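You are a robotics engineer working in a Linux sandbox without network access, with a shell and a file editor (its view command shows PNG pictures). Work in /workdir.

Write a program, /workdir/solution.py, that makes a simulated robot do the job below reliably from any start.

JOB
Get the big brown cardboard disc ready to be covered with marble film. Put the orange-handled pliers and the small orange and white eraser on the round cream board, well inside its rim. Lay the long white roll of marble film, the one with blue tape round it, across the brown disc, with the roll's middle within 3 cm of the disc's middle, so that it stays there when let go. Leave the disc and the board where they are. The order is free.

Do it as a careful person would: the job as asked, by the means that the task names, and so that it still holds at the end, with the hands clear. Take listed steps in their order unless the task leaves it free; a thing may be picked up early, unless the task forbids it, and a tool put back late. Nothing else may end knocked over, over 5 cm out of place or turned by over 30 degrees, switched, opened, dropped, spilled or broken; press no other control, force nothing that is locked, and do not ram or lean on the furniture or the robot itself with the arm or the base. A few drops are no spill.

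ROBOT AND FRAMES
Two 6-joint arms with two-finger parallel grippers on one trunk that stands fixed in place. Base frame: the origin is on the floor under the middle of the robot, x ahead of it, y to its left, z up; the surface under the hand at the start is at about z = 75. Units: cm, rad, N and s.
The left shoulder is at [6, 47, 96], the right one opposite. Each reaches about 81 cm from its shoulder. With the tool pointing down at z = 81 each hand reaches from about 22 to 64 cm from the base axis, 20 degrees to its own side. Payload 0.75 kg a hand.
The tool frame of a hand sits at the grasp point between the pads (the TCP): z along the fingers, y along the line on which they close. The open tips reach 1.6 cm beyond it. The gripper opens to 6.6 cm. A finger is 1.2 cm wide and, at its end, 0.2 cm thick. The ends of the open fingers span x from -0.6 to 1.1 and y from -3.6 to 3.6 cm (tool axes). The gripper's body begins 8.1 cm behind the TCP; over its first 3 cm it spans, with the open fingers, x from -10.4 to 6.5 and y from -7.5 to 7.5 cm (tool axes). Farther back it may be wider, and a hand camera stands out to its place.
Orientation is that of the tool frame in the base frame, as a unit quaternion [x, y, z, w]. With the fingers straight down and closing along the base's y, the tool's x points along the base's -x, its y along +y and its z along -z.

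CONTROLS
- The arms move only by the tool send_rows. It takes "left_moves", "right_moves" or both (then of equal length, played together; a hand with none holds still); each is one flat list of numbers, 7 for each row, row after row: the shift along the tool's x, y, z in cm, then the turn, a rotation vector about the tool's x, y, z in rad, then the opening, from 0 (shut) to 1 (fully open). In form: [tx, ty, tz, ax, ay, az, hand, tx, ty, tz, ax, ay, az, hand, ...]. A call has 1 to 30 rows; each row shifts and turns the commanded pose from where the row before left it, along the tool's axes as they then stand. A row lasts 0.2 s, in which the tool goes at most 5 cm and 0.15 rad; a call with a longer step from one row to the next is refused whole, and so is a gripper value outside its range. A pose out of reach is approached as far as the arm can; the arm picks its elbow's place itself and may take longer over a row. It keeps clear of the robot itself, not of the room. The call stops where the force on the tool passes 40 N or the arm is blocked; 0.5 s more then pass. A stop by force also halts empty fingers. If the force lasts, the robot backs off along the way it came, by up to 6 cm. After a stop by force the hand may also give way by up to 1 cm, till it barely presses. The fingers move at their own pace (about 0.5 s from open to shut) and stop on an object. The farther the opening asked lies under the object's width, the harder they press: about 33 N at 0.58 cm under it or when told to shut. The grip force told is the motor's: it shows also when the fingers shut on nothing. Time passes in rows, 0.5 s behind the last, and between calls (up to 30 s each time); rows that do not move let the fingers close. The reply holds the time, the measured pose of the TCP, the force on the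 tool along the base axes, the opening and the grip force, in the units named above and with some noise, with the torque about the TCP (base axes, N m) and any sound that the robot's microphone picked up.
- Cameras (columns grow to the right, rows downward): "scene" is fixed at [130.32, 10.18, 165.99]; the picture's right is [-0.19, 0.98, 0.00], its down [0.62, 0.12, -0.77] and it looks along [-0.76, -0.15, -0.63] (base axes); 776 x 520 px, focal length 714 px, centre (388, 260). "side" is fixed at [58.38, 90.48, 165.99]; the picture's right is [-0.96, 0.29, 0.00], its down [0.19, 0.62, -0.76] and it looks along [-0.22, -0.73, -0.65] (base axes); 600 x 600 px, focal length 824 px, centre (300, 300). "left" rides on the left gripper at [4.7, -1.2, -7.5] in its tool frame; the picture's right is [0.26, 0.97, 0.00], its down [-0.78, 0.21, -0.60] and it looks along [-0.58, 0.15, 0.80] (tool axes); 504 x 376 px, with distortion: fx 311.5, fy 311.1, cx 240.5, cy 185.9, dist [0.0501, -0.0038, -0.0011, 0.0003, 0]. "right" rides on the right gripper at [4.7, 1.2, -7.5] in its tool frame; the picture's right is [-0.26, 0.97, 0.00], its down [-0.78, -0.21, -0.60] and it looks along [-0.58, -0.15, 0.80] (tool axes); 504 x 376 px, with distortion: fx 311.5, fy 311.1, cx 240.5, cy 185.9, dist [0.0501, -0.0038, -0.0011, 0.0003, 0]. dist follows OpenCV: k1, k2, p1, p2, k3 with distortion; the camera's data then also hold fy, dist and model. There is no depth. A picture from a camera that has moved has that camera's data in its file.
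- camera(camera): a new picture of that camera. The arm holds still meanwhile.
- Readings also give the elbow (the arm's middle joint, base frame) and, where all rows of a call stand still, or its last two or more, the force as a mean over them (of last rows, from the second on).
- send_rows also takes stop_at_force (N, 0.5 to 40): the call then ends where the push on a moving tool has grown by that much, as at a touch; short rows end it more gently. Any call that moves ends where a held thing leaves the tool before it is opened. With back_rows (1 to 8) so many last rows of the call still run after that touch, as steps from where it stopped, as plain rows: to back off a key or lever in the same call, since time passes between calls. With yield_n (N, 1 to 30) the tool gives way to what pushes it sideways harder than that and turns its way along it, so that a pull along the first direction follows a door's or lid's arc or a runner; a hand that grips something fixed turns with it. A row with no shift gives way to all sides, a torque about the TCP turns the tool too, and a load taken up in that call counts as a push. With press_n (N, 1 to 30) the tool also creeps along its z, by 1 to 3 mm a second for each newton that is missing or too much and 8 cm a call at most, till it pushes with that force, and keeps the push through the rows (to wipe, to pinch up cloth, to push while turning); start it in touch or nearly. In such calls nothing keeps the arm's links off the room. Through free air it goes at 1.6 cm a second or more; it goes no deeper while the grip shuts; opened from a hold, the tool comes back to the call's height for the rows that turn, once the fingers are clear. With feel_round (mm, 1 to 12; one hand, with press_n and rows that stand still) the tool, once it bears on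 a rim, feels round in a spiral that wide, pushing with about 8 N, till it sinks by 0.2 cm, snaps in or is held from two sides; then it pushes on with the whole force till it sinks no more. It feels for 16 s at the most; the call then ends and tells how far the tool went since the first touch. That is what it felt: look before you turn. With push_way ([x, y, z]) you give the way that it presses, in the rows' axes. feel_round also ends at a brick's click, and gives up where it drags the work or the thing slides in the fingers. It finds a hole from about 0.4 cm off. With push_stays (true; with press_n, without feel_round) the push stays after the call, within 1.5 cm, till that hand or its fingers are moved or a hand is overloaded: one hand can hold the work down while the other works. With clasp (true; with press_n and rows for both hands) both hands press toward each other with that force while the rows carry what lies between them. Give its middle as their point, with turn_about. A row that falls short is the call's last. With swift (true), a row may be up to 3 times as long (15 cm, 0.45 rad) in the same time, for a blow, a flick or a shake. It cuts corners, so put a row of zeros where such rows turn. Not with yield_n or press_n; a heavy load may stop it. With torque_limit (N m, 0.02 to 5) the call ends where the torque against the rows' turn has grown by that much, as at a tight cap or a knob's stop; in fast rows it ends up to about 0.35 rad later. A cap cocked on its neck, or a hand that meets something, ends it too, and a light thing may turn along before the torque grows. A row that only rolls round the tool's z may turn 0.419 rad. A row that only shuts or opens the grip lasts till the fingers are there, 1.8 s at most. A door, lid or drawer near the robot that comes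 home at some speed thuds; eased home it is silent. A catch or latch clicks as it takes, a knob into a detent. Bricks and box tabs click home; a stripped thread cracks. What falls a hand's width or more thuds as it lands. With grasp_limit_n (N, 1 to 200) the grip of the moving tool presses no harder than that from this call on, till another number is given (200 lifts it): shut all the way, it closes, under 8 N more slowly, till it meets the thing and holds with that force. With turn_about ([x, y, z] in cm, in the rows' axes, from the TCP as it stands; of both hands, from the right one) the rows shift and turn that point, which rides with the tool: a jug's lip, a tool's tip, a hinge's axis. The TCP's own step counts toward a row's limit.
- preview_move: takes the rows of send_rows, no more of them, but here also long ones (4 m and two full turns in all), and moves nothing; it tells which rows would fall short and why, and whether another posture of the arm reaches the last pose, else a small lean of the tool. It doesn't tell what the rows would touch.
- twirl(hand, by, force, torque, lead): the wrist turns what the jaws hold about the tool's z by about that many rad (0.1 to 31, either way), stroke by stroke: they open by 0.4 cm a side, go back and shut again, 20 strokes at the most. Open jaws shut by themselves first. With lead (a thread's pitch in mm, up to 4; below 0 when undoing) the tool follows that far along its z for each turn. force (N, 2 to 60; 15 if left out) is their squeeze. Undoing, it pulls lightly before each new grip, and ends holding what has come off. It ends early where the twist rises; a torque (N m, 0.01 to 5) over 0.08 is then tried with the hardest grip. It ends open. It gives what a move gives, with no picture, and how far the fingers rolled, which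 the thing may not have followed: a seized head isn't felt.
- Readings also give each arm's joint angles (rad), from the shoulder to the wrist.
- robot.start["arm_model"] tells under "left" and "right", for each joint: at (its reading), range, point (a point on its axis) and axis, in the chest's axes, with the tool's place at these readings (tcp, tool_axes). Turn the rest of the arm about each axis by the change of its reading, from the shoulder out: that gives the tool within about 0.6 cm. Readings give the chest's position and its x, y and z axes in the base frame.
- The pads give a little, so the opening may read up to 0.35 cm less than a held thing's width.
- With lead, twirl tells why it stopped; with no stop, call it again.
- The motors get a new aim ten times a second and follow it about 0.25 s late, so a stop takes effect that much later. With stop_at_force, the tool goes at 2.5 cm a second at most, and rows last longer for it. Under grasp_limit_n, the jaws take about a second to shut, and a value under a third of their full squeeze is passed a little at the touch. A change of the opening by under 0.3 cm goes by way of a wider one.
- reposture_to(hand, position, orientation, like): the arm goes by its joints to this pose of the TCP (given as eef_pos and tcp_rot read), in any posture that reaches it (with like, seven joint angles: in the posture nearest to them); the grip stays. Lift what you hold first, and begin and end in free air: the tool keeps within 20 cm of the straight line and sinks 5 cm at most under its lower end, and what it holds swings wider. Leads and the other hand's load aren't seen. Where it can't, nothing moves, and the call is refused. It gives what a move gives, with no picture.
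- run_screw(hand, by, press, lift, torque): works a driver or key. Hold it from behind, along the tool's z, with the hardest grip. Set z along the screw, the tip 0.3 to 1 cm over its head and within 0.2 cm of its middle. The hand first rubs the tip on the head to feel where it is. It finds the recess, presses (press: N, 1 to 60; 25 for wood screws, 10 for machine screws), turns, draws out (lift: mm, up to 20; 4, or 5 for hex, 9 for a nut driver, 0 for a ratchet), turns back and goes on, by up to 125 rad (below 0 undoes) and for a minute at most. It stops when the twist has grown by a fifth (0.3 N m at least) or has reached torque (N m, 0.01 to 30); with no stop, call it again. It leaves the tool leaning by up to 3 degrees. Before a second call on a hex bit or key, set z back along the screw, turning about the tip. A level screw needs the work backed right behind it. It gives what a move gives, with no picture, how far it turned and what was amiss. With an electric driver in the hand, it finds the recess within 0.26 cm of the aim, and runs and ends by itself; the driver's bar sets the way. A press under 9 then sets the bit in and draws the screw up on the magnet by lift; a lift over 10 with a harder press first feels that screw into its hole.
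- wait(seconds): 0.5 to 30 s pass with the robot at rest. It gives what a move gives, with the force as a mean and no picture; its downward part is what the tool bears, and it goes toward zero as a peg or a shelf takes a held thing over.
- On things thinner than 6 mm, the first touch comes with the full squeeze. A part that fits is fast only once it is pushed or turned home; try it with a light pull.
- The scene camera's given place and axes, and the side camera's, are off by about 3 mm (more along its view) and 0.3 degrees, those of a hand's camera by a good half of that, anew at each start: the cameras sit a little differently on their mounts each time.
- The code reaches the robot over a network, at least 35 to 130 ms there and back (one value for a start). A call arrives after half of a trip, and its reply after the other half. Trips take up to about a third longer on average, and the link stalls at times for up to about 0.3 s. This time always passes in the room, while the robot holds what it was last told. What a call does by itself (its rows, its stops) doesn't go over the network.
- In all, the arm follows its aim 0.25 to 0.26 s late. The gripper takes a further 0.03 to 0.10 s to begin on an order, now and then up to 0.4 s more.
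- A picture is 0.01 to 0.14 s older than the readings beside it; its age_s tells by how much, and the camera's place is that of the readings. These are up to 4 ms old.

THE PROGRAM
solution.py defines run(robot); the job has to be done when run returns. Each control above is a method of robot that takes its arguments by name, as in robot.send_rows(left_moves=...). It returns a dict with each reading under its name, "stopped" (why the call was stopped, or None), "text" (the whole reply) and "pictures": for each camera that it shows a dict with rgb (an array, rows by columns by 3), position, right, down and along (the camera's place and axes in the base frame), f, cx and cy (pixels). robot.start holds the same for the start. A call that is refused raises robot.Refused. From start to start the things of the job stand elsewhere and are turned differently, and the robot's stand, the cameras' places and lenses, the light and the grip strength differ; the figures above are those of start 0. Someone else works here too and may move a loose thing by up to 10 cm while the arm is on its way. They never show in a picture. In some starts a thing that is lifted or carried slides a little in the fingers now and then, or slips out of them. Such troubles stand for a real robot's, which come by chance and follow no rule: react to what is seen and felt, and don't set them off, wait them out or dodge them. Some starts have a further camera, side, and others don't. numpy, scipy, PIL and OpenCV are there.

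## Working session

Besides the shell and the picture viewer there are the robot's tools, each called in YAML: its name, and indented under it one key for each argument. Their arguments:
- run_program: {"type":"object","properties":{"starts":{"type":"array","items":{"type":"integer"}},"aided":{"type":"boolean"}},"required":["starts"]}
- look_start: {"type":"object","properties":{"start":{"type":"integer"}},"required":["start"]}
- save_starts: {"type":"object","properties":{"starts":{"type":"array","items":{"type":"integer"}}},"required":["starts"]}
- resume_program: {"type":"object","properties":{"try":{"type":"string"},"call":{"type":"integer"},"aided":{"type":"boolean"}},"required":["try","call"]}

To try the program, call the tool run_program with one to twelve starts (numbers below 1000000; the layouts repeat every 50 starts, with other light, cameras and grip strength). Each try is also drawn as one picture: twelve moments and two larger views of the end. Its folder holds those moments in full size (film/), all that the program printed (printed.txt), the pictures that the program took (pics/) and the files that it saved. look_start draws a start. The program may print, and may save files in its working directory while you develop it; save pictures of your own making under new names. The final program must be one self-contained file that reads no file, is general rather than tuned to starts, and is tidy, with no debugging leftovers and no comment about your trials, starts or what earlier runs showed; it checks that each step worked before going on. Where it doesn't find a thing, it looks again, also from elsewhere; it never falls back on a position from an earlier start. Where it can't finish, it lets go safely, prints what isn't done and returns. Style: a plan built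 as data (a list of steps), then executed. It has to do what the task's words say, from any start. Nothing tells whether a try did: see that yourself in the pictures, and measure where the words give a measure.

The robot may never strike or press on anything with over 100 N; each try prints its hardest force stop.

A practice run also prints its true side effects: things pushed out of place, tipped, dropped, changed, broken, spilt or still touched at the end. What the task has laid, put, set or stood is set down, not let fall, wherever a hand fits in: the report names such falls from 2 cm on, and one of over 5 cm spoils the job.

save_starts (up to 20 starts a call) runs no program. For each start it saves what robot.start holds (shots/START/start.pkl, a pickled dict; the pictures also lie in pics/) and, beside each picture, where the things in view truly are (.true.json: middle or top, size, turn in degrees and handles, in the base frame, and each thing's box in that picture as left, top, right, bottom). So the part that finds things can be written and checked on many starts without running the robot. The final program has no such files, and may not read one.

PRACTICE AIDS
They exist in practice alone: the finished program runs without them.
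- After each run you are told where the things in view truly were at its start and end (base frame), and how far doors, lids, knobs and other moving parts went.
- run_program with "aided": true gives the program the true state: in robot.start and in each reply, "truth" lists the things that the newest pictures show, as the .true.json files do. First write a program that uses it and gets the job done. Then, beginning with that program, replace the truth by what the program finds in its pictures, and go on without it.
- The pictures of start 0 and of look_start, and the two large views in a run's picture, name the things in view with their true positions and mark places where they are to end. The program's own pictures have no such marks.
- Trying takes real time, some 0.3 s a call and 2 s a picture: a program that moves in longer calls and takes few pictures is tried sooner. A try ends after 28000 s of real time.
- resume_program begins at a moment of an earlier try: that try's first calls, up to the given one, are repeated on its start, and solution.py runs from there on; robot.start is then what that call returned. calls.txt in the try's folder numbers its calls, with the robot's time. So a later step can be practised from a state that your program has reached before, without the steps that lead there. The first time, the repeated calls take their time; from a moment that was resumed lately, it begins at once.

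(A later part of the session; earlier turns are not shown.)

```bash
cd /workdir && ls && wc -l src/*.py && cat runs/011_start27/log.txt | head -200
```

```text
an1.py
an2.py
an3.py
an4.py
build.sh
common.py
ed.py
pics
reg0.py
runs
shots
solution.py
src
src_old
src_v2
start0
t_clut.py
t_dbg.py
t_haz.py
t_plan.py
t_reg.py
t_roll.py
t_vis.py
tab.py
  418 src/a_vision.py
  214 src/b_arm.py
  340 src/c_plan.py
  274 src/d_job.py
   55 src/x_exp1.py
   25 src/x_exp2.py
   27 src/x_exp3.py
   38 src/z_dev.py
 1391 total
  look [ 4.9   0.1  -4.37] [ 0.87  0.22 -0.09]
  look [-1.02  2.77 -0.92] [ 0.21 -0.79 -0.03]
  look [ 2.04  3.2  -0.76] [ 0.23 -0.68 -0.02]
survey pliers (36.3, -15.2) at 90 deg m0.96 | eraser (40.6, -9.7) at 90 deg m0.92 | film ro (60.4, 4.4) at 90 deg m0.72 | brown d (36.3, -15.3) at -0 deg m0.95 | cream b (32.5, 16.6) at -0 deg m0.94
plan right along -0.2 flip 0 lean 25 bank 0 lift 3.7 (36.3, -15.2) at 90 deg (36.4, -5.2) at 90 deg (36.5, 4.8) at 90 deg
## pliers onto the cream board: right hand, from (36.3, -15.2) at 90 deg to (36.5, 4.8) at 90 deg
  gap 6.6 -> 6.61 0.1 F [ 1.6  4.2 -1.3]
  look [ 0.94  3.1  -1.19] [ 0.25 -0.62  0.  ]
    m r t32.4 [ 36.27 -19.4   85.16] err [ 0.17 -0.08 -0.11] [-0.2  0.2 -0.1] F [-6.9 -6.5  3. ] gap 6.61
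  look [ 0.84  3.13 -1.66] [ 0.3  -0.64  0.04]
  recheck pliers (36.3, -15.1) at 90 deg [-0.01  0.1 ] 0.1 m0.97
    m r t34.5 [ 36.26 -15.5   82.5 ] err [-0.08  0.09 -0.19] [-0.1 -0.  -0. ] F [-9.4 -8.1  3.2] gap 6.61
    m r t35.9 [ 36.26 -15.5   80.2 ] err [0.14 0.1  0.12] [ 0.3 -0.3 -0. ] F [2.3 2.7 6.2] gap 6.61
  recheck pliers (36.2, -15.1) at 90 deg [-0.09  0.06] -0.1 m0.97
  gap 8.3 -> 6.61 0.0 F [1.7 2.6 6.1]
    m r t37.9 [ 36.17 -15.44  79.5 ] err [0.08 0.02 0.07] [0.  0.1 0.1] F [3.7 1.2 5.8] gap 6.61
    m r t38.7 [ 36.17 -15.44  78.9 ] err [-0.    0.   -0.03] [ 0.  -0.1  0. ] F [3.7 2.  5.7] gap 6.61
    T r t39.4 [ 36.17 -15.44  78.65] err [-0.06 -0.04 -0.11] [0.  0.  0.2] F [1.5 0.7 4.8] gap 6.61
    T r t40.2 [ 36.17 -15.44  78.4 ] err [-0.04 -0.05 -0.13] [0.  0.1 0.2] F [1.8 1.1 5.9] gap 6.61
    T r t41.0 [ 36.17 -15.44  78.15] err [-0.07 -0.03 -0.07] [ 0.1  0.  -0.1] F [ 0.5 -1.7  4. ] gap 6.61
    T r t41.8 [ 36.17 -15.44  77.9 ] err [-0.19 -0.05 -0.05] [-0.1  0.3 -0. ] F [1.3 0.2 5.2] gap 6.61
    T r t42.5 [ 36.17 -15.44  77.65] err [-0.24 -0.04 -0.03] [-0.2  0.4 -0.1] F [ 1.5 -0.2  5.8] gap 6.61
    T r t43.3 [ 36.17 -15.44  77.4 ] err [-0.34 -0.08 -0.2 ] [-0.3  0.6  0. ] F [-2.7 -3.9  5.9] gap 6.61
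    T r t44.1 [ 36.17 -15.44  77.15] err [-0.33 -0.04 -0.05] [-0.3  0.6  0.1] F [-2.5 -2.4  6.2] gap 6.61
    T r t44.9 [ 36.17 -15.44  76.9 ] err [-0.24  0.04  0.11] [-0.1  0.3 -0. ] F [-2.2 -3.4 10.5] gap 6.59
  touch 0.01
    m r t45.6 [ 35.92 -15.4   77.27] err [-0.17 -0.03 -0.22] [-0.   0.4 -0.2] F [10.4  6.9 -7.9] gap 6.61
    m r t46.4 [ 35.92 -15.4   77.27] err [-0.08  0.   -0.11] [-0.2 -0.1  0.2] F [-2.3 -1.1 -8.9] gap 6.61
  gap 0 -> 5.9 32.0 F [-1.3 -1.1 -4. ]
  gap 0 -> 5.9 32.3 F [-1.4 -1.3 -3.8]
    m r t51.6 [ 36.17 -15.44  80.65] err [-0.01 -0.18 -0.18] [-0.4  0.6 -0.2] F [ -2.1   0.9 -11.1] gap 5.9
  carried err [-0.01  0.02 -0.06] [-12.1 -18.6   0.8] 5.9
    m r t58.6 [36.52  4.4  79.35] err [-0.    0.09  0.15] [ 0.  -0.1 -0.1] F [ 0.2 -0.2  3.3] gap 5.9
    m r t59.3 [36.52  4.4  78.75] err [-0.1   0.08 -0.02] [0.2 0.1 0.1] F [1.4 1.2 3.6] gap 5.9
    T r t60.1 [36.52  4.4  78.5 ] err [-0.14  0.08  0.04] [0.2 0.1 0.1] F [2.3 3.9 2.7] gap 5.9
    T r t60.9 [36.52  4.4  78.25] err [-0.12 -0.02  0.  ] [0.3 0.1 0.2] F [2.5 3.8 3.5] gap 5.9
    T r t61.6 [36.52  4.4  78.  ] err [-0.11 -0.05 -0.02] [0.3 0.1 0.1] F [2.5 3.8 3.3] gap 5.9
    T r t62.4 [36.52  4.4  77.75] err [-0.18 -0.13 -0.19] [-0.1  0.3  0.1] F [-2.3 -3.7  3.7] gap 5.9
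    T r t63.3 [36.52  4.4  77.5 ] err [-0.14 -0.1  -0.07] [0.1 0.1 0.1] F [-1.1 -0.5  2.8] gap 5.9
    T r t64.1 [36.52  4.4  77.25] err [-0.13 -0.02  0.15] [0.4 0.1 0. ] F [-0.8 -1.2  4.8] gap 5.9
    T r t64.8 [36.52  4.4  77.  ] err [-0.14 -0.04  0.19] [ 0.2  0.3 -0. ] F [ -8.3 -12.7   8. ] gap 5.9
  touch 0.04
    m r t65.6 [36.37  4.36 77.31] err [ 0.   0.  -0.1] [0. 0. 0.] F [10.4 13.5 -8.2] gap 5.9
  gap 7.3 -> 6.49 0.1 F [ 5.2  8.3 -6.7]
    m r t70.2 [36.34  4.35 80.27] err [ 0.08  0.03 -0.16] [0. 0. 0.] F [-1.5 -1.1 -8. ] gap 6.49
    m r t72.1 [36.37  1.37 88.61] err [ 0.14 -0.1   0.44] [ 0.3 -0.1 -0.3] F [11.4 17.6 -3.4] gap 6.49
survey pliers (36.8, 3.7) at 89 deg m0.98 | eraser (40.6, -9.6) at 92 deg m0.97 | film ro (60.4, 4.3) at 90 deg m0.73 | brown d (36.4, -15.2) at 1 deg m0.96 | cream b (32.5, 16.7) at 2 deg m0.93
plan left along -0.2 flip 180 lean 0 bank 0 lift 2.7 (36.8, 3.7) at 89 deg (35.6, 10.5) at 90 deg (34.5, 17.3) at 90 deg
## pliers onto the cream board: left hand, from (36.8, 3.7) at 89 deg to (34.5, 17.3) at 90 deg
  gap 6.6 -> 6.6 0.0 F [ 0.1 -1.9 -0.4]
  look [ 5.72 -1.25 -4.49] [ 0.94  0.21 -0.17]
    m l t87.0 [36.79  3.21 85.8 ] err [0.16 0.27 0.04] [ 0.4  0.1 -0.6] F [ 2.8 -3.9  6.1] gap 6.6
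    m l t87.8 [36.79  3.21 85.8 ] err [ 0.06  0.1  -0.21] [-0.2  0.5  0.3] F [ 1.8 -3.6  5.3] gap 6.6
  look [ 5.34 -0.98 -5.5 ] [ 0.88  0.25 -0.19]
  recheck pliers (36.7, 3.8) at 88 deg [-0.07  0.16] -1.0 m0.98
    m l t89.5 [36.71  3.36 82.3 ] err [0.15 0.01 0.07] [ 0.5 -0.1  0.2] F [-0.5  1.9  5.2] gap 6.6
    m l t90.9 [36.71  3.36 80.  ] err [-0.07 -0.14 -0.01] [-0.3 -0.  -0.6] F [ 2.6 -4.3  4.9] gap 6.6
  recheck pliers (36.8, 3.8) at 89 deg [0.11 0.03] 1.3 m0.98
  gap 8.3 -> 6.6 0.0 F [ 2.3 -2.8  6.5]
    m l t92.8 [36.83  3.39 79.3 ] err [0.2  0.01 0.19] [-0.1 -0.2  0.2] F [-10.2  11.9   3.8] gap 6.6
    m l t93.6 [36.83  3.39 78.7 ] err [-0.01  0.06  0.09] [-0.2  0.   0.1] F [ 4.4 -3.1  5.2] gap 6.6
    T l t94.6 [36.83  3.39 78.45] err [-0.13  0.16 -0.32] [0.3 0.2 0. ] F [-7.9 11.4  4.5] gap 6.6
    T l t95.3 [36.83  3.39 78.2 ] err [-0.21  0.24 -0.4 ] [0.7 0.2 0. ] F [-9.5 13.7  3.9] gap 6.6
    T l t96.1 [36.83  3.39 77.95] err [-0.2   0.19 -0.28] [0.6 0.1 0. ] F [-3.   5.7  4.9] gap 6.6
    T l t96.9 [36.83  3.39 77.7 ] err [-0.13  0.13 -0.21] [ 0.5 -0.   0. ] F [-0.5  0.7  4.9] gap 6.6
    T l t97.6 [36.83  3.39 77.45] err [-0.19  0.16 -0.34] [0.6 0.1 0. ] F [-2.8  5.2  5.3] gap 6.6
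    T l t98.4 [36.83  3.39 77.2 ] err [-0.15  0.13 -0.22] [ 0.5 -0.   0. ] F [0.5 0.7 5.1] gap 6.6
    T l t99.2 [36.83  3.39 76.95] err [-0.16  0.16 -0.12] [ 0.6 -0.   0. ] F [-3.7  4.4  8.1] gap 6.6
    T l t99.9 [36.83  3.39 76.7 ] err [-0.16  0.16  0.11] [ 0.6 -0.   0. ] F [-10.7  14.9  10.9] gap 6.6
  touch 0.01
    m l t100.7 [36.68  3.55 77.06] err [-0.03  0.04 -0.2 ] [0.1 0.1 0. ] F [ 12.4 -17.7  -5.3] gap 6.6
    m l t101.5 [36.68  3.55 77.06] err [-0.13  0.21 -0.21] [ 0.5  0.3 -0.1] F [ 6.  -9.3 -6.6] gap 6.6
    m l t102.2 [36.68  3.55 77.06] err [ 0.07 -0.02 -0.16] [-0.1 -0.1  0.2] F [ 3.2 -4.2 -6.6] gap 6.6
    m l t103.0 [36.68  3.55 77.06] err [ 0.04  0.03 -0.12] [-0.1  0.1  0.1] F [-0.9  1.1 -8.3] gap 6.6
  gap 0 -> 5.94 32.7 F [ 1.9 -1.9 -0.6]
  gap 0 -> 5.94 31.9 F [ 2.9 -1.8 -6.1]
    m l t107.7 [36.83  3.39 79.55] err [-0.2   0.07 -0.68] [ 0.7  0.4 -0.2] F [  1.6  -2.9 -11.5] gap 5.94
    m l t108.6 [36.83  3.39 79.55] err [0.04 0.02 0.1 ] [-0.  -0.1 -0.1] F [ 14.4 -21.2  -8.1] gap 5.94
  carried err [ 0.23 -0.21  0.23] [ 11.7 -12.2  -8.2] 5.94
    m l t113.9 [34.5  16.86 79.25] err [ 0.17 -0.11  0.36] [-0.3 -0.4  0.1] F [ 2.8 -2.3  4.9] gap 5.94
    m l t114.7 [34.5  16.86 79.25] err [-0.08 -0.01 -0.08] [0.2 0.1 0.1] F [-2.4  2.2  2.1] gap 5.94
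    m l t115.5 [34.5  16.86 78.65] err [0.09 0.11 0.1 ] [0.1 0.1 0.1] F [ 3.  -3.2  4.5] gap 5.94
    T l t116.2 [34.5  16.86 78.4 ] err [0.09 0.06 0.05] [-0.  -0.   0.1] F [ 2.9 -1.7  4.6] gap 5.94
    T l t117.0 [34.5  16.86 78.15] err [0.08 0.07 0.01] [-0.  -0.   0.1] F [ 3.2 -2.   4.6] gap 5.94
    T l t117.8 [34.5  16.86 77.9 ] err [0.05 0.09 0.08] [-0.  -0.   0.3] F [ 2.3 -3.1  4.7] gap 5.94
    T l t118.5 [34.5  16.86 77.65] err [-0.01  0.14 -0.06] [0.2 0.1 0.3] F [-0.4  2.3  3.6] gap 5.94
    T l t119.3 [34.5  16.86 77.4 ] err [-0.04  0.16 -0.11] [0.3 0.1 0.3] F [-1.9  2.9  4. ] gap 5.94
    T l t120.1 [34.5  16.86 77.15] err [0.02 0.09 0.03] [-0.  -0.   0.3] F [ 2.1 -1.4  4.3] gap 5.94
    T l t120.8 [34.5  16.86 76.9 ] err [0.03 0.09 0.16] [-0.  -0.   0.3] F [ 3.2 -2.7  6.3] gap 5.94
    T l t121.6 [34.5  16.86 76.65] err [0.02 0.07 0.27] [-0.2 -0.2  0.2] F [-0.3  2.1  9.5] gap 5.94
  touch -0.13
    m l t122.4 [34.52 16.93 77.04] err [-0.11  0.09 -0.01] [ 0.1  0.2 -0.1] F [ 11.5 -11.6 -10.6] gap 5.94
  gap 7.34 -> 6.49 0.0 F [ 5.2 -4.5 -9.4]
    m l t126.9 [34.31 17.14 80.16] err [ 0.01  0.2  -0.12] [ 0.1 -0.3 -0. ] F [  0.    0.9 -10.2] gap 6.49
    m l t128.9 [34.31 17.15 89.16] err [-0.16 -0.09  0.06] [0.  0.2 0. ] F [ 0.7  1.  -9.7] gap 6.49
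survey pliers (34.0, 17.0) at 88 deg m0.97 | eraser (40.6, -9.6) at 90 deg m0.97 | film ro (60.4, 4.3) at 90 deg m0.73 | brown d (36.3, -15.3) at 1 deg m0.95 | cream b (32.4, 16.8) at 1 deg m0.93
plan left along 0.0 flip 180 lean 25 bank 0 lift 2.7 (40.6, -9.6) at 90 deg (30.3, 1.8) at 90 deg (27.2, 16.8) at 90 deg
## eraser onto the cream board: left hand, from (40.6, -9.6) at 90 deg to (27.2, 16.8) at 90 deg
  gap 6.6 -> 6.49 0.1 F [  0.7 -12.2   2.3]
  look [ 5.72 -0.16 -5.82] [ 0.83  0.16 -0.24]
    m l t139.7 [40.6  -5.62 85.16] err [ 0.32 -0.07  0.04] [-0.6 -0.4 -0.2] F [-7.5  9.9  3.7] gap 6.49
    m l t140.5 [40.6  -5.62 85.16] err [-0.19  0.14 -0.21] [0.8 0.6 0.4] F [-0.7 -0.5 -3.4] gap 6.49
    m l t141.2 [40.6  -5.62 85.16] err [-0.18  0.02 -0.12] [ 0.4  0.3 -0.1] F [-1.2  1.6 -3.4] gap 6.49
  look [ 5.6   0.39 -6.36] [ 0.72  0.09 -0.3 ]
  recheck eraser (40.8, -10.1) at 89 deg [ 0.17 -0.53] -1.1 m0.93
    m l t143.4 [40.79 -9.96 82.5 ] err [ 0.26  0.13 -0.29] [-0.1  0.2  0. ] F [-12.4  16.9   2.6] gap 6.49
    m l t144.6 [40.79 -9.96 80.2 ] err [ 0.04 -0.26  0.22] [-0.7 -0.4 -0.3] F [ 2.5 -1.2  5. ] gap 6.49
  recheck eraser (40.9, -10.4) at 90 deg [ 0.16 -0.28] 0.6 m0.91
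  gap 4.6 -> 4.59 0.1 F [ 1.6 -0.2  5.1]
    m l t146.7 [ 40.94 -10.24  79.5 ] err [ 0.07 -0.01 -0.15] [ 0.1 -0.2 -0.2] F [-17.9  25.1   3.1] gap 4.59
    m l t147.4 [ 40.94 -10.24  78.9 ] err [ 0.01 -0.18  0.25] [-0.1  0.1 -0. ] F [-2.2  3.   4.3] gap 4.59
    T l t148.2 [ 40.94 -10.24  78.65] err [-0.05 -0.07  0.06] [-0.   0.2 -0. ] F [ 4.5 -5.9  5.1] gap 4.59
    T l t149.0 [ 40.94 -10.24  78.4 ] err [-0.11 -0.    0.  ] [ 0.1  0.2 -0. ] F [ 4.4 -6.5  4.8] gap 4.59
    T l t149.8 [ 40.94 -10.24  78.15] err [-0.11  0.06 -0.01] [ 0.1  0.2 -0.1] F [ 4.6 -5.8  4.6] gap 4.59
    T l t150.5 [ 40.94 -10.24  77.9 ] err [-0.14  0.07  0.09] [-0.   0.2 -0. ] F [ 0.9 -2.1  5.4] gap 4.59
    T l t151.3 [ 40.94 -10.24  77.65] err [-0.14  0.06  0.29] [-0.   0.2  0.1] F [-6.6 10.4  9.2] gap 4.59
    T l t152.1 [ 40.94 -10.24  77.4 ] err [-0.06  0.01  0.52] [-0.4  0.2  0. ] F [-0.6  3.7  9.1] gap 4.62
  touch 0.92
    m l t153.3 [ 40.88 -10.23  79.5 ] err [-0.37  0.5  -1.54] [1.7 0.7 0.1] F [ 18.5 -25.6  -9. ] gap 4.61
    m l t154.5 [ 41.29 -10.24  79.5 ] err [ 0.08 -0.03  0.24] [-0.5 -0.1  0.2] F [ 0.1 -1.5 -8.3] gap 4.61
    m l t155.3 [ 41.29 -10.24  78.9 ] err [ 0.23 -0.11  0.76] [-0.5 -0.4 -0.1] F [-16.7  21.8   3.4] gap 4.61
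    T l t156.1 [ 41.29 -10.24  78.65] err [ 0.28 -0.15  0.44] [-0.6 -0.6 -0.2] F [-1.9  2.3  4.7] gap 4.61
    T l t156.9 [ 41.29 -10.24  78.4 ] err [ 0.25 -0.12  0.33] [-0.5 -0.4 -0. ] F [-3.5  6.1  4.6] gap 4.61
    T l t157.7 [ 41.29 -10.24  78.15] err [ 0.19 -0.06  0.05] [-0.2 -0.1  0. ] F [-18.6  24.8   4.6] gap 4.61
    T l t158.4 [ 41.29 -10.24  77.9 ] err [ 0.22 -0.1   0.11] [-0.2 -0.1  0. ] F [-17.3  23.6   5.4] gap 4.61
    T l t159.2 [ 41.29 -10.24  77.65] err [ 0.23 -0.13  0.32] [-0.3 -0.2  0.1] F [-15.6  20.4   7.5] gap 4.61
    T l t160.0 [ 41.29 -10.24  77.4 ] err [ 0.32 -0.24  0.55] [-0.6 -0.3  0. ] F [-17.2  24.1   9.4] gap 4.58
  touch 0.95
    m l t161.1 [ 41.61 -10.48  79.5 ] err [-0.04 -0.03 -0.27] [ 0.   0.1 -0.1] F [-0.7  2.2 -9.7] gap 4.64
    m l t162.1 [ 40.59 -10.24  79.5 ] err [-0.1   0.17 -0.28] [0.5 0.1 0.2] F [ 20.3 -28.6  -7.5] gap 4.64
    m l t162.9 [ 40.59 -10.24  78.9 ] err [-0.09 -0.14  0.51] [-0.6 -0.3 -0.3] F [-10.6  14.8   5.1] gap 4.64
    T l t163.7 [ 40.59 -10.24  78.65] err [-0.07 -0.08 -0.13] [-0.  0. -0.] F [-13.6  20.1   3.9] gap 4.64
    T l t164.4 [ 40.59 -10.24  78.4 ] err [ 0.06 -0.18  0.15] [-0.4 -0.3  0.1] F [ 2.  -3.1  4.8] gap 4.64
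    T l t165.2 [ 40.59 -10.24  78.15] err [ 0.09 -0.22  0.29] [-0.5 -0.4  0.1] F [ 0.7 -1.8  5.3] gap 4.64
    T l t166.0 [ 40.59 -10.24  77.9 ] err [ 0.02 -0.15  0.09] [-0.3 -0.2  0.1] F [-4.2  5.1  5.5] gap 4.64
    T l t166.7 [ 40.59 -10.24  77.65] err [ 0.04 -0.16  0.3 ] [-0.4 -0.1  0.2] F [-15.9  22.3   9. ] gap 4.64
  touch 0.95
    m l t167.9 [ 40.63 -10.39  79.5 ] err [-0.06 -0.01 -0.39] [ 0.3  0.3 -0.1] F [ 4.2 -6.4 -9.8] gap 4.64
## Looking again, because a finger met something beside the eraser.
    m l t169.7 [ 40.57 -10.4   81.87] err [ 0.05 -0.08  0.03] [0.2 0.2 0. ] F [-0.3  1.8 -9. ] gap 4.64
    m l t171.4 [40.6  -7.44 90.21] err [-0.22  0.16 -0.24] [0.3 0.1 0.1] F [ 17.6 -24.1  -2.3] gap 4.64
survey pliers (34.0, 17.0) at 89 deg m0.97 | eraser (40.5, -9.3) at 91 deg m0.97 | film ro (60.4, 4.3) at 90 deg m0.72 | brown d (36.2, -15.1) at 1 deg m0.95 | cream b (32.4, 16.9) at -0 deg m0.92
plan left along 0.0 flip 180 lean 25 bank 0 lift 2.7 (40.5, -9.3) at 91 deg (30.3, 2.0) at 91 deg (27.2, 16.9) at 90 deg
## eraser onto the cream board: left hand, from (40.5, -9.3) at 91 deg to (27.2, 16.9) at 90 deg
  gap 6.6 -> 6.6 0.0 F [  1.9 -12.2   3.9]
  look [ 5.5  -0.95 -5.87] [ 0.66  0.09 -0.6 ]
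    m l t182.6 [40.36 -5.34 85.16] err [0.13 0.23 0.13] [-0.2 -0.1  0.2] F [-12.9  19.3   2.4] gap 6.6
    m l t183.4 [40.36 -5.34 85.16] err [-0.08  0.09 -0.05] [ 0.1  0.1 -0.1] F [-15.4  19.8   0.2] gap 6.6
  look [ 5.25 -0.54 -6.3 ] [ 0.59  0.02 -0.62]
  recheck eraser (40.5, -9.7) at 91 deg [ 0.08 -0.42] -0.7 m0.94
    m l t185.5 [40.53 -9.56 82.5 ] err [0.13 0.   0.04] [ 0.2 -0.   0.1] F [-16.7  24.7   1.3] gap 6.6
    m l t186.9 [40.53 -9.56 80.2 ] err [ 0.11 -0.17  0.2 ] [-0.6 -0.5 -0.4] F [ 4.4 -4.4  5.1] gap 6.6
  recheck eraser (40.7, -9.9) at 90 deg [ 0.15 -0.16] -1.1 m0.94
  gap 4.6 -> 4.62 0.1 F [-16.   22.7   3.1]
    m l t188.8 [40.68 -9.72 79.5 ] err [-0.13  0.09 -0.21] [0.2 0.2 0.6] F [-18.2  24.    3.1] gap 4.62
    m l t189.5 [40.68 -9.72 78.9 ] err [ 0.11 -0.    0.02] [-0.1 -0.1 -0.2] F [-16.5  22.2   4.4] gap 4.62
    T l t190.3 [40.68 -9.72 78.65] err [ 0.16 -0.02 -0.02] [-0.1 -0.2 -0.1] F [-14.2  19.2   5.6] gap 4.62
    T l t191.1 [40.68 -9.72 78.4 ] err [ 0.16 -0.03 -0.13] [-0.  -0.1 -0.1] F [-15.4  23.    5.5] gap 4.62
    T l t191.8 [40.68 -9.72 78.15] err [ 0.2  -0.1   0.02] [-0.3 -0.2 -0.1] F [-10.3  14.6   4. ] gap 4.62
    T l t192.6 [40.68 -9.72 77.9 ] err [ 0.22 -0.12  0.18] [-0.4 -0.3 -0.1] F [-10.   13.6   4.4] gap 4.62
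    T l t193.4 [40.68 -9.72 77.65] err [ 0.26 -0.19  0.14] [-0.4 -0.3 -0.1] F [-18.1  24.6   5.1] gap 4.62
    T l t194.1 [40.68 -9.72 77.4 ] err [ 0.37 -0.27  0.42] [-0.6 -0.4 -0. ] F [ 1.5 -0.5  3.8] gap 4.62
    T l t194.9 [40.68 -9.72 77.15] err [ 0.36 -0.36  0.66] [-0.9 -0.6 -0. ] F [ 3.8 -5.7  6. ] gap 4.62
    T l t195.7 [40.68 -9.72 76.9 ] err [ 0.35 -0.31  0.73] [-0.8 -0.5 -0. ] F [-3.   5.8  6.3] gap 4.6
    T l t196.4 [40.68 -9.72 76.65] err [ 0.35 -0.34  0.95] [-0.8 -0.5 -0. ] F [-7.  12.   8.5] gap 4.58
  touch 0.6
    m l t197.2 [ 41.03 -10.07  77.86] err [ 0.2  -0.4   1.05] [-0.4  0.1 -0.2] F [-15.5  20.6   1.6] gap 4.58
  gap 0 -> 0.01 25.6 F [ 0.5 -1.2  1.3]
  gap 0 -> 0.01 25.6 F [ 0.8 -1.5  1.3]
  gap 4.6 -> 4.61 0.1 F [ 3.1 -3.9  0.2]
## Looking again, because the fingers missed the eraser.
    m l t203.5 [ 41.41 -10.48  81.9 ] err [-0.29  0.48 -2.63] [ 1.9  0.9 -0.1] F [ 2.7 -3.4 -8.5] gap 4.61
    m l t205.9 [41.37 -7.35 90.16] err [-0.44  0.27 -0.08] [0.1 0.2 0. ] F [ 19.9 -26.4  -1.4] gap 4.61
survey pliers (34.0, 17.0) at 88 deg m0.97 | eraser (40.5, -9.5) at 91 deg m0.97 | film ro (60.4, 4.4) at 90 deg m0.72 | brown d (36.2, -15.2) at 2 deg m0.95 | cream b (32.3, 16.8) at 1 deg m0.92
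plan left along 0.0 flip 180 lean 25 bank 0 lift 2.7 (40.5, -9.5) at 91 deg (30.2, 1.9) at 91 deg (27.1, 16.8) at 90 deg
## eraser onto the cream board: left hand, from (40.5, -9.5) at 91 deg to (27.1, 16.8) at 90 deg
  gap 6.6 -> 6.61 0.1 F [  0.5 -10.2   1.9]
  look [ 5.77 -1.71 -5.75] [ 0.48  0.07 -0.68]
    m l t217.4 [40.36 -5.48 85.16] err [ 0.23 -0.   -0.26] [ 0.  -0.2  0.2] F [-13.8  17.9   2.6] gap 6.61
    m l t218.2 [40.36 -5.48 85.16] err [-0.04 -0.03 -0.46] [0.2 0.3 0. ] F [ 12.3 -15.6  -2.1] gap 6.61
    m l t219.0 [40.36 -5.48 85.16] err [-0.12  0.07 -0.52] [ 0.6  0.3 -0.2] F [ 10.7 -14.2  -4.6] gap 6.61
  look [ 5.29 -1.02 -6.13] [ 0.42  0.04 -0.7 ]
  recheck eraser (40.5, -9.7) at 89 deg [ 0.1  -0.28] -2.1 m0.95
    m l t221.0 [40.55 -9.57 82.5 ] err [ 0.3  -0.02  0.61] [-0.6 -0.2  0.2] F [-18.3  25.4   0.9] gap 6.61
    m l t222.6 [40.55 -9.57 80.2 ] err [ 0.07 -0.2   0.14] [-0.8 -0.6  0. ] F [ 4.2 -4.6  4.8] gap 6.61
  recheck eraser (40.5, -9.9) at 90 deg [-0.02 -0.2 ] 0.7 m0.95
  gap 4.6 -> 4.61 0.0 F [-18.   25.5   3.4]
    m l t224.5 [40.52 -9.77 79.5 ] err [-0.08  0.1  -0.21] [ 0.4  0.2 -0.3] F [-17.9  25.    2.7] gap 4.61
    m l t225.2 [40.52 -9.77 78.9 ] err [-0.06  0.05  0.  ] [ 0.4  0.3 -0.2] F [-5.8  9.9  5.6] gap 4.61
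    T l t226.0 [40.52 -9.77 78.65] err [ 0.09 -0.16  0.08] [-0.4 -0.1  0.3] F [ 5.9 -7.3  5.4] gap 4.61
    T l t226.8 [40.52 -9.77 78.4 ] err [ 0.06 -0.14  0.13] [-0.5 -0.2  0.5] F [ 4.9 -5.7  5.3] gap 4.61
    T l t227.5 [40.52 -9.77 78.15] err [ 0.05 -0.13  0.18] [-0.5 -0.2  0.5] F [ 0.6 -0.7  6.4] gap 4.61
    T l t228.3 [40.52 -9.77 77.9 ] err [ 0.03 -0.14  0.23] [-0.6 -0.3  0.3] F [ 3.  -3.3  5.3] gap 4.61
    T l t229.1 [40.52 -9.77 77.65] err [ 0.01 -0.13  0.2 ] [-0.6 -0.3  0.3] F [ 2.7 -4.6  4.5] gap 4.61
    T l t229.8 [40.52 -9.77 77.4 ] err [ 0.01 -0.14  0.25] [-0.6 -0.3  0.3] F [ 4.2 -5.   5.3] gap 4.61
    T l t230.6 [40.52 -9.77 77.15] err [-0.01 -0.13  0.33] [-0.6 -0.1  0.4] F [-16.9  23.1   7.3] gap 4.6
    T l t231.4 [40.52 -9.77 76.9 ] err [-0.01 -0.15  0.58] [-0.6 -0.1  0.4] F [-13.3  19.6   9.2] gap 4.62
  touch 0.48
    m l t232.2 [40.51 -9.92 77.74] err [-0.05  0.05 -0.2 ] [0.1 0.2 0. ] F [ 13.9 -19.6  -7. ] gap 4.6
    m l t232.9 [40.51 -9.92 77.74] err [-0.08  0.13 -0.21] [0.4 0.1 0.4] F [ 20.  -26.4  -7.7] gap 4.59
```

```bash
cd /workdir && cat src/a_vision.py
```

```text
"""Clear the brown cardboard disc and lay the roll of marble film across it.

All places are measured in the frame of the fixed scene camera.  The arms' readings are off
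by some degrees, so a hand finds its true pose by matching the table's marble veins in its own
picture with those in the scene picture.  Units: cm, rad, N.
"""
from collections import Counter
from dataclasses import dataclass, replace
from itertools import product

import cv2
import numpy as np
from scipy.optimize import least_squares, minimize
from scipy.spatial.transform import Rotation

TABLE_Z = 75.0
TABLE_AREA = (8.0, 95.0, -62.0, 62.0)      # x from, x to, y from, y to
PLATE_FRONT, PLATE_TOP = 18.3, 83.8        # the robot's base plate, which overhangs the table
UP = np.array([0.0, 0.0, 1.0])


# ---------------------------------------------------------------- geometry

def heading(yaw):
    return np.stack([np.cos(yaw), np.sin(yaw)], axis=-1)


def bearing(vector):
    return np.arctan2(vector[..., 1], vector[..., 0])


def length(vector):
    return np.linalg.norm(vector, axis=-1)


def at_height(xy, z):
    return np.insert(xy, 2, z, axis=-1)


def wrap(angle, period=2 * np.pi):
    return (angle + period / 2) % period - period / 2


def ramp(value, zero, one):
    return np.clip((value - zero) / (one - zero), 0.0, 1.0)


def blur(image, sigma):
    return cv2.GaussianBlur(image, (0, 0), sigma)


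def around(points, margin):
    low, high = np.min(points, axis=0) - margin, np.max(points, axis=0) + margin
    return low[0], high[0], low[1], high[1]


def grid(area, step):
    return np.dstack(np.meshgrid(np.arange(*area[:2], step), np.arange(*area[2:], step), indexing="ij"))


@dataclass
class Spot:
    """Where a thing lies on the table; with arrays for xy and yaw, many such spots at once."""
    xy: np.ndarray
    yaw: float = 0.0
    match: float = 1.0

    def to_table(self, points):
        along, across = np.transpose(points)[..., None]
        ahead = heading(self.yaw)[..., None, :]
        return self.xy[..., None, :] + along * ahead + across * ahead[..., ::-1] * (-1, 1)

    def __getitem__(self, index):
        return Spot(self.xy[index], self.yaw[index])

    def __str__(self):
        return f"({self.xy[0]:.1f}, {self.xy[1]:.1f}) at {np.degrees(self.yaw):.0f} deg"


# ---------------------------------------------------------------- pictures

class View:
    """A picture together with the pose of its camera."""

    def __init__(self, picture, hidden=None):
        self.lens = picture
        self.position = np.array(picture["position"], float)
        self.axes = np.column_stack([picture[k] for k in ("right", "down", "along")])
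        raw = np.asarray(picture["rgb"], np.float32)
        self.white = self._marble_colour(raw).astype(np.float32)
        self.rgb = raw / self.white
        self.black = self.rgb.max(axis=2) < 0.35
        self.clear = np.ones(self.black.shape, np.float32)
        self.clear[:2] = self.clear[-2:] = self.clear[:, :2] = self.clear[:, -2:] = 0
        if hidden is not None:
            self.clear[cv2.dilate((hidden & self.black).astype(np.uint8), np.ones((7, 7))) > 0] = 0

    @staticmethod
    def _marble_colour(rgb):
        """The colour of the marble, the grey thing with veins, which serves as white."""
        grey = rgb.mean(axis=2)
        greyish = (rgb.min(axis=2) > 0.72 * rgb.max(axis=2)) & (rgb.max(axis=2) < 250)
        greyish &= grey > 0.55 * np.percentile(grey, 90)
        fine = np.log(blur(grey, 1.0) + 5) - np.log(blur(grey, 3.0) + 5)
        marble = greyish & (blur(np.minimum(np.abs(fine), 0.05), 5.0) > 0.012)
        pixels = rgb[marble] if marble.sum() > 500 else rgb[grey >= np.median(grey)]
        tint = np.median((pixels + 1) / (pixels[:, 1:2] + 1), axis=0)
        return np.clip(tint, 0.85, 1.15) * max(np.percentile(pixels[:, 1], 70), 1.0)

    def project(self, points):
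        """Columns and rows of points; those that the camera faces away from get column -1."""
        rays = (points - self.position) @ self.axes
        ahead = rays[..., 2] > 0.6 * length(rays)
        depth = np.where(ahead, rays[..., 2], 1e3)
        u, v = rays[..., 0] / depth, rays[..., 1] / depth
        k1, k2, p1, p2, k3 = self.lens.get("dist", np.zeros(5))
        r = u * u + v * v
        gain = 1 + r * (k1 + r * (k2 + r * k3))
        u, v = (u * gain + 2 * p1 * u * v + p2 * (r + 2 * u * u),
                v * gain + 2 * p2 * u * v + p1 * (r + 2 * v * v))
        col = self.lens["cx"] - 0.5 + self.lens["f"] * u
        row = self.lens["cy"] - 0.5 + self.lens.get("fy", self.lens["f"]) * v
        return np.where(ahead, col, -1).astype(np.float32), row.astype(np.float32)

    def top(self, area, step, z):
        """The plane at height z seen from above (rows along x), and which cells are in sight."""
        col, row = self.project(at_height(grid(area, step), z))
        return (cv2.remap(self.rgb, col, row, cv2.INTER_LINEAR),
                cv2.remap(self.clear, col, row, cv2.INTER_NEAREST) > 0)

    def leave_out(self, thing, spot):
        """From now on, ignore the part of the picture that a found thing takes up."""
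        outline = spot.to_table(thing.outline + 0.5 * np.sign(thing.outline))
        corners = np.vstack([at_height(outline, TABLE_Z + z) for z in (0, thing.height)])
        pixels = np.column_stack(self.project(corners)).astype(np.int32)
        cv2.fillConvexPoly(self.clear, cv2.convexHull(pixels), 0)


def colour_map(rgb, colour, step):
    """How surely (0 to 1) each cell of a top view has the named colour."""
    if colour == "cream":
        rgb = blur(rgb, 0.3 / step)
    r, g, b = np.moveaxis(rgb + 0.02, 2, 0)
    bright = np.maximum(np.maximum(r, g), b)
    warmth = (r - b) / bright
    hue = (g - b) / np.maximum(r - b, 0.01)
    if colour == "black":
        return np.maximum(ramp(bright, 0.26, 0.18),
                          ramp(bright, 0.55, 0.42) * ramp(np.abs(warmth), 0.32, 0.24))
    lit = ramp(bright, 0.18, 0.26)
    if colour == "red":
        return lit * ramp(warmth, 0.22, 0.34) * ramp(hue, 0.3, 0.24)
    if colour == "orange":
        return lit * ramp(warmth, 0.17, 0.26) * ramp(hue, 0.22, 0.28) * ramp(hue, 0.5, 0.44)
    if colour == "brown":
        return lit * ramp(warmth, 0.17, 0.27) * ramp(hue, 0.42, 0.48) * ramp(hue, 0.8, 0.7)
    if colour == "blue":
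        return lit * ramp(-warmth, 0.22, 0.42) * ramp((g - r) / bright, 0.36, 0.28)
    grey = ramp(bright, 0.35, 0.5) * ramp(np.abs(warmth), 0.22, 0.14)
    if colour == "cream":
        tint = grey * (np.log(g / b) - 0.7 * np.log(r / g))     # faint, and fainter in some cameras
        full = np.clip(np.percentile(blur(tint, 1.0 / step), 90), 0.018, 0.04)
        return ramp(tint, 0.3 * full, 0.8 * full)
    return grey


# ---------------------------------------------------------------- camera pose from the marble

VEIN_STEP = 0.2


def veins(view):
    """The table's pattern from above, freed of light and shade, and where it is in sight."""
    rgb, seen = view.top(TABLE_AREA, VEIN_STEP, TABLE_Z)
    grey = rgb.mean(axis=2)
    seen &= (grey > 0.38) & (rgb.min(axis=2) > 0.7 * rgb.max(axis=2))
    seen = cv2.erode(seen.astype(np.float32), np.ones((5, 5)))

    def mean(image, radius):
        return blur(image * seen, radius / VEIN_STEP) / (blur(seen, radius / VEIN_STEP) + 1e-6)

    shade = np.log(grey + 0.03)
    detail = (mean(shade, 0.15) - mean(shade, 0.8)) * seen
    return (detail / np.sqrt(mean(detail ** 2, 1.5) + 0.015 ** 2)).astype(np.float32), seen


def vein_pairs(view, pattern, search, size):
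    """Table points as the view places them, and the same points as the pattern places them."""
    own, seen = veins(view)
    reach, half = int(search / VEIN_STEP), int(size / VEIN_STEP)
    padded = np.pad(pattern, reach)
    pairs = []
    for i in range(half, own.shape[0] - half, 9):
        for j in range(half, own.shape[1] - half, 9):
            cells = np.s_[i - half:i + half + 1, j - half:j + half + 1]
            if not seen[i, j] or seen[cells].mean() < 0.7 or own[cells].std() < 0.5:
                continue
            window = padded[i - half:i + half + 1 + 2 * reach, j - half:j + half + 1 + 2 * reach]
            score = cv2.matchTemplate(window, own[cells], cv2.TM_CCORR) / np.sum(own[cells] ** 2)
            a, b = np.unravel_index(score.argmax(), score.shape)
            if score[a, b] < 0.3 or min(a, b) == 0 or max(a, b) == 2 * reach:
                continue
            peak = [0.5 * (s[0] - s[2]) / (s[0] - 2 * s[1] + s[2] - 1e-9)
                    for s in (score[a - 1:a + 2, b], score[a, b - 1:b + 2])]
            pairs.append([[i, j], [i + a + peak[0] - reach, j + b + peak[1] - reach]])
    pairs = np.reshape(pairs, (-1, 2, 2)) * VEIN_STEP + TABLE_AREA[::2]
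    return pairs[:, 0], pairs[:, 1]


def register(view, pattern, pivot, doubt_turn, doubt_shift):
    """Correct the view's pose so that its veins fall on the pattern.

    Returns the correction as a turn about the pivot and a shift, or None without a sure match.
    """
    axes, position = view.axes, view.position
    doubt = np.array([doubt_turn] * 3 + [doubt_shift] * 2 + [min(doubt_shift, 0.25)])

    def corrected(change):
        turn = Rotation.from_rotvec(change[:3]).as_matrix()
        return turn @ axes, pivot + turn @ (position - pivot) + change[3:]

    def misfit(change, rays, points):
        turned, eye = corrected(change)
        ways = rays @ turned.T
        hits = eye[:2] + ways[:, :2] * (TABLE_Z - eye[2]) / ways[:, 2:]
        spread = (0.05 + 0.012 * length(rays)) * np.sqrt(len(rays) / 15)    # far marble tells less
        return np.concatenate([((hits - points) / spread[:, None]).ravel(), change / doubt])

    change = np.zeros(6)
    for search, size, slack in ((8.0, 3.5, 0.6), (2.0, 2.5, 0.3), (0.8, 2.0, 0.2)):
        own, true = vein_pairs(view, pattern, search, size)
        agree = cv2.findHomography(own, true, cv2.RANSAC, slack)[1] if len(own) >= 15 else None
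        if agree is None or agree.sum() < max(15, 0.25 * len(own)):
            view.axes, view.position = axes, position
            return None
        agree = agree.ravel() > 0
        rays = (at_height(own[agree], TABLE_Z) - view.position) @ view.axes
        change = least_squares(misfit, change, args=(rays, true[agree])).x
        view.axes, view.position = corrected(change)
    return Rotation.from_rotvec(change[:3]), change[3:]


# ---------------------------------------------------------------- the things and their looks

def bar(start, end, half_width):
    return np.array([(start, -half_width), (end, -half_width), (end, half_width), (start, half_width)])


def circle(radius):
    return radius * heading(np.linspace(0, 2 * np.pi, 60, endpoint=False))


def both_sides(points):
    return [np.array(points), np.array(points) * (1, -1)]


def prism(colour, outlines, bottom, top):
    """A solid as a stack of slices: (height over the table, colour, outline)."""
    return [(z, colour, outline) for z in np.linspace(bottom, top, 1 + int((top - bottom) / 0.25))
            for outline in outlines]


def tube(colour, start, end, radius):
    return [(radius * (1 - np.cos(a)), colour, bar(start, end, radius * np.sin(a)))
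            for a in np.linspace(0.2, np.pi - 0.2, 15)]


@dataclass(eq=False)
class Thing:
    name: str
    slices: list            # what it looks like
    colours: dict           # the colours it is known by, with their weights
    outline: np.ndarray     # what it covers on the table, long axis first
    period: float           # the turn after which it looks the same (0: round)
    step: float             # cell size for the fine fit

    @property
    def radius(self):
        return length(self.outline).max()

    @property
    def height(self):
        return max(z for z, _, _ in self.slices)

    @property
    def footprint(self):
        """Closely set points along the outline and the long axis."""
        ends = zip(self.outline, np.roll(self.outline, -1, axis=0))
        edge = np.vstack([np.linspace(a, b, 1 + int(length(b - a) / 1.8), endpoint=False) for a, b in ends])
        return np.vstack([edge, edge[::4] * (1, 0)])

    def distance(self, spot, points):
        """How far points lie outside the thing's outline (inside: below zero)."""
        corners = spot.to_table(self.outline)
        outward = heading(bearing(np.roll(corners, -1, axis=0) - corners) - np.pi / 2)
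        return np.max(points @ outward.T - np.sum(corners * outward, axis=1), axis=-1)


ROLL_RADIUS = 2.1
DISC = Thing("brown disc", prism("brown", [circle(14.4)], 0.3, 0.3), {"brown": 1},
             circle(14.4), 0, 0.2)
BOARD = Thing("cream board", prism("cream", [circle(15.5)], 0.2, 0.2), {"cream": 1},
              circle(15.5), 0, 0.2)
PLIERS = Thing(
    "pliers",
    prism("black", both_sides([(-9.0, 0), (-9.0, 0.25), (-7.5, 0.7), (-5.3, 1.1), (-4.2, 1.2),
                               (-1.9, 2.05), (-0.9, 2.1), (-0.9, 0)]), 0.75, 1.25)
    + prism("red", both_sides([(-0.8, 0.35), (-1.0, 1.5), (-0.8, 2.6), (-0.4, 2.95), (-0.1, 2.6),
                               (0.5, 2.6), (5.0, 2.9), (8.2, 2.7), (9.2, 2.2), (8.9, 1.6),
                               (5.8, 1.4), (1.9, 0.55)]), 0.45, 1.55)
    + prism("black", both_sides([(0.4, 2.65), (0.55, 1.8), (0.9, 1.55), (1.8, 1.55), (2.3, 2.05),
                                 (6.5, 2.2), (8.2, 2.45), (8.3, 2.75), (5.0, 2.95)]), 0.45, 1.55),
    {"red": 1, "black": 0.5},
    np.array([(-9.1, -0.4), (-0.5, -3), (9.2, -3), (9.2, 3), (-0.5, 3), (-9.1, 0.4)]), 2 * np.pi, 0.08)
ERASER = Thing(      # known by its sleeve; the white rubber may stick out at either end
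    "eraser",
    prism("white", [bar(-4.1, -1.87, 1.1), bar(1.87, 4.1, 1.1)], 0.3, 1.5)
    + prism("orange", [bar(-1.87, 1.87, 1.1)], 0.3, 1.5),
    {"orange": 1, "white": 0.3}, bar(-4.1, 4.1, 1.1), np.pi, 0.06)
ROLL = Thing(
    "film roll",
    tube("white", -22.5, -18.0, ROLL_RADIUS) + tube("blue", -18.0, -16.0, ROLL_RADIUS)
    + tube("white", -16.0, 16.0, ROLL_RADIUS)
    + tube("blue", 16.0, 18.0, ROLL_RADIUS) + tube("white", 18.0, 22.5, ROLL_RADIUS),
    {"blue": 1}, bar(-22.5, 22.5, ROLL_RADIUS), np.pi, 0.12)
LOOSE, MATS = (PLIERS, ERASER, ROLL), (DISC, BOARD)


class Canvas:
    """One view's top picture of an area, for comparison with drawings of one thing."""

    def __init__(self, view, thing, area, step):
        self.thing, self.area, self.step = thing, area, step
        self.slices = sorted(thing.slices, key=lambda s: s[0])
        self.eye = view.position - TABLE_Z * UP
        self.level = 0.6 * thing.height
        rgb, seen = view.top(area, step, TABLE_Z + self.level)
        if "cream" in thing.colours:
            seen &= blur(rgb[..., 1], 0.4 / step) * view.white[1] < 241       # glare washes the tint out
        self.maps = {c: (colour_map(rgb, c, step) * seen).astype(np.float32) for c in thing.colours}
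        self.unblocked = seen * (1 - colour_map(rgb, "black", step))       # the robot is black
        self.seen = seen if "black" in thing.colours else self.unblocked

    def draw(self, spot, corner, shape):
        """The thing at a spot as this camera would see it: one layer for each of its colours."""
        colours = list(self.thing.colours)
        image = np.zeros((*shape, len(colours)), np.uint8)
        for z, colour, outline in self.slices:
            scale = (self.eye[2] - self.level) / (self.eye[2] - z)
            points = self.eye[:2] + (spot.to_table(outline) - self.eye[:2]) * scale
            cells = np.round((points - corner)[:, ::-1] * 16 / self.step).astype(np.int32)
            cv2.fillPoly(image, [cells], [255 * (colour == c) for c in colours], shift=4)
        return {c: image[..., k].astype(np.float32) / 255 for k, c in enumerate(colours)}

    def halo(self, layers):
        """The strip round a drawing, where the thing's colours should have ended."""
        body = np.minimum(sum(layers.values()), 1)
        width = 2 * int(np.clip(0.15 * self.thing.radius, 0.8, 1.5) / self.step) + 1
        return cv2.dilate(body, cv2.getStructuringElement(cv2.MORPH_ELLIPSE, (width, width))) - body

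    def search(self):
        """The spot in the whole area that looks most like the thing."""
        half = int((self.thing.radius + 4) / self.step)
        middle = np.reshape(self.area, (2, 2)).mean(axis=1)
        turn = min(0.2, 1.2 / self.thing.radius)
        best, best_score = None, -np.inf
        for yaw in np.arange(0, self.thing.period or turn, turn):
            layers = self.draw(Spot(middle, yaw), middle - half * self.step, (2 * half + 1,) * 2)
            halo, score = self.halo(layers), 0
            for colour, weight in self.thing.colours.items():
                kernel = layers[colour] / layers[colour].sum() - halo / halo.sum()
                score = score + weight * cv2.filter2D(self.maps[colour], -1, kernel,
                                                      borderType=cv2.BORDER_CONSTANT)
            if score.max() > best_score:
                cell = np.unravel_index(score.argmax(), score.shape)
                best = Spot(np.multiply(cell, self.step) + self.area[::2], yaw)
                best_score = score.max()
        return best

    def agreement(self, spot):
        """Area where drawing and picture agree in colour, less the area where they differ."""
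        layers = self.draw(spot, self.area[::2], self.seen.shape)
        return self.step ** 2 * sum(weight * float(np.sum(layers[c] * (2 * self.maps[c] - self.seen)))
                                    for c, weight in self.thing.colours.items())

    def judge(self, spot):
        """The share of the thing's main colour that is in sight, and how well that part matches."""
        layers = self.draw(spot, self.area[::2], self.seen.shape)
        colour = next(iter(self.thing.colours))
        body, halo = layers[colour], self.halo(layers)
        inside = np.sum(body * self.maps[colour]) / (np.sum(body * self.unblocked) + 1e-6)
        outside = np.sum(halo * self.maps[colour]) / (np.sum(halo * self.unblocked) + 1e-6)
        return np.sum(body * self.unblocked) / (body.sum() + 1e-6), inside - outside


MIN_MATCH = 0.5


def refine(thing, views, spot, min_share):
    """Fit the thing near a spot to the views; None if it does not show there."""
    canvases = [Canvas(v, thing, around([spot.xy], thing.radius + 5), thing.step) for v in views]

    def moved(change):
        return Spot(spot.xy + change[:2], spot.yaw + change[2] / thing.radius)

    fit = minimize(lambda change: -sum(c.agreement(moved(change)) for c in canvases), np.zeros(3),
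                   method="Nelder-Mead",
                   options={"initial_simplex": np.vstack([np.zeros(3), 0.5 * np.eye(3)]) - 0.12,
                            "xatol": 0.02, "fatol": 0.02, "maxfev": 150})
    found = moved(fit.x)
    shares, matches = np.transpose([c.judge(found) for c in canvases])
    found.match = float(shares @ matches / (shares.sum() + 1e-6))
    return found if shares.sum() >= min_share and found.match >= MIN_MATCH else None


def locate(thing, view, min_share, area=TABLE_AREA):
    """Search an area for the thing."""
    return refine(thing, [view], Canvas(view, thing, area, 0.25).search(), min_share)
```

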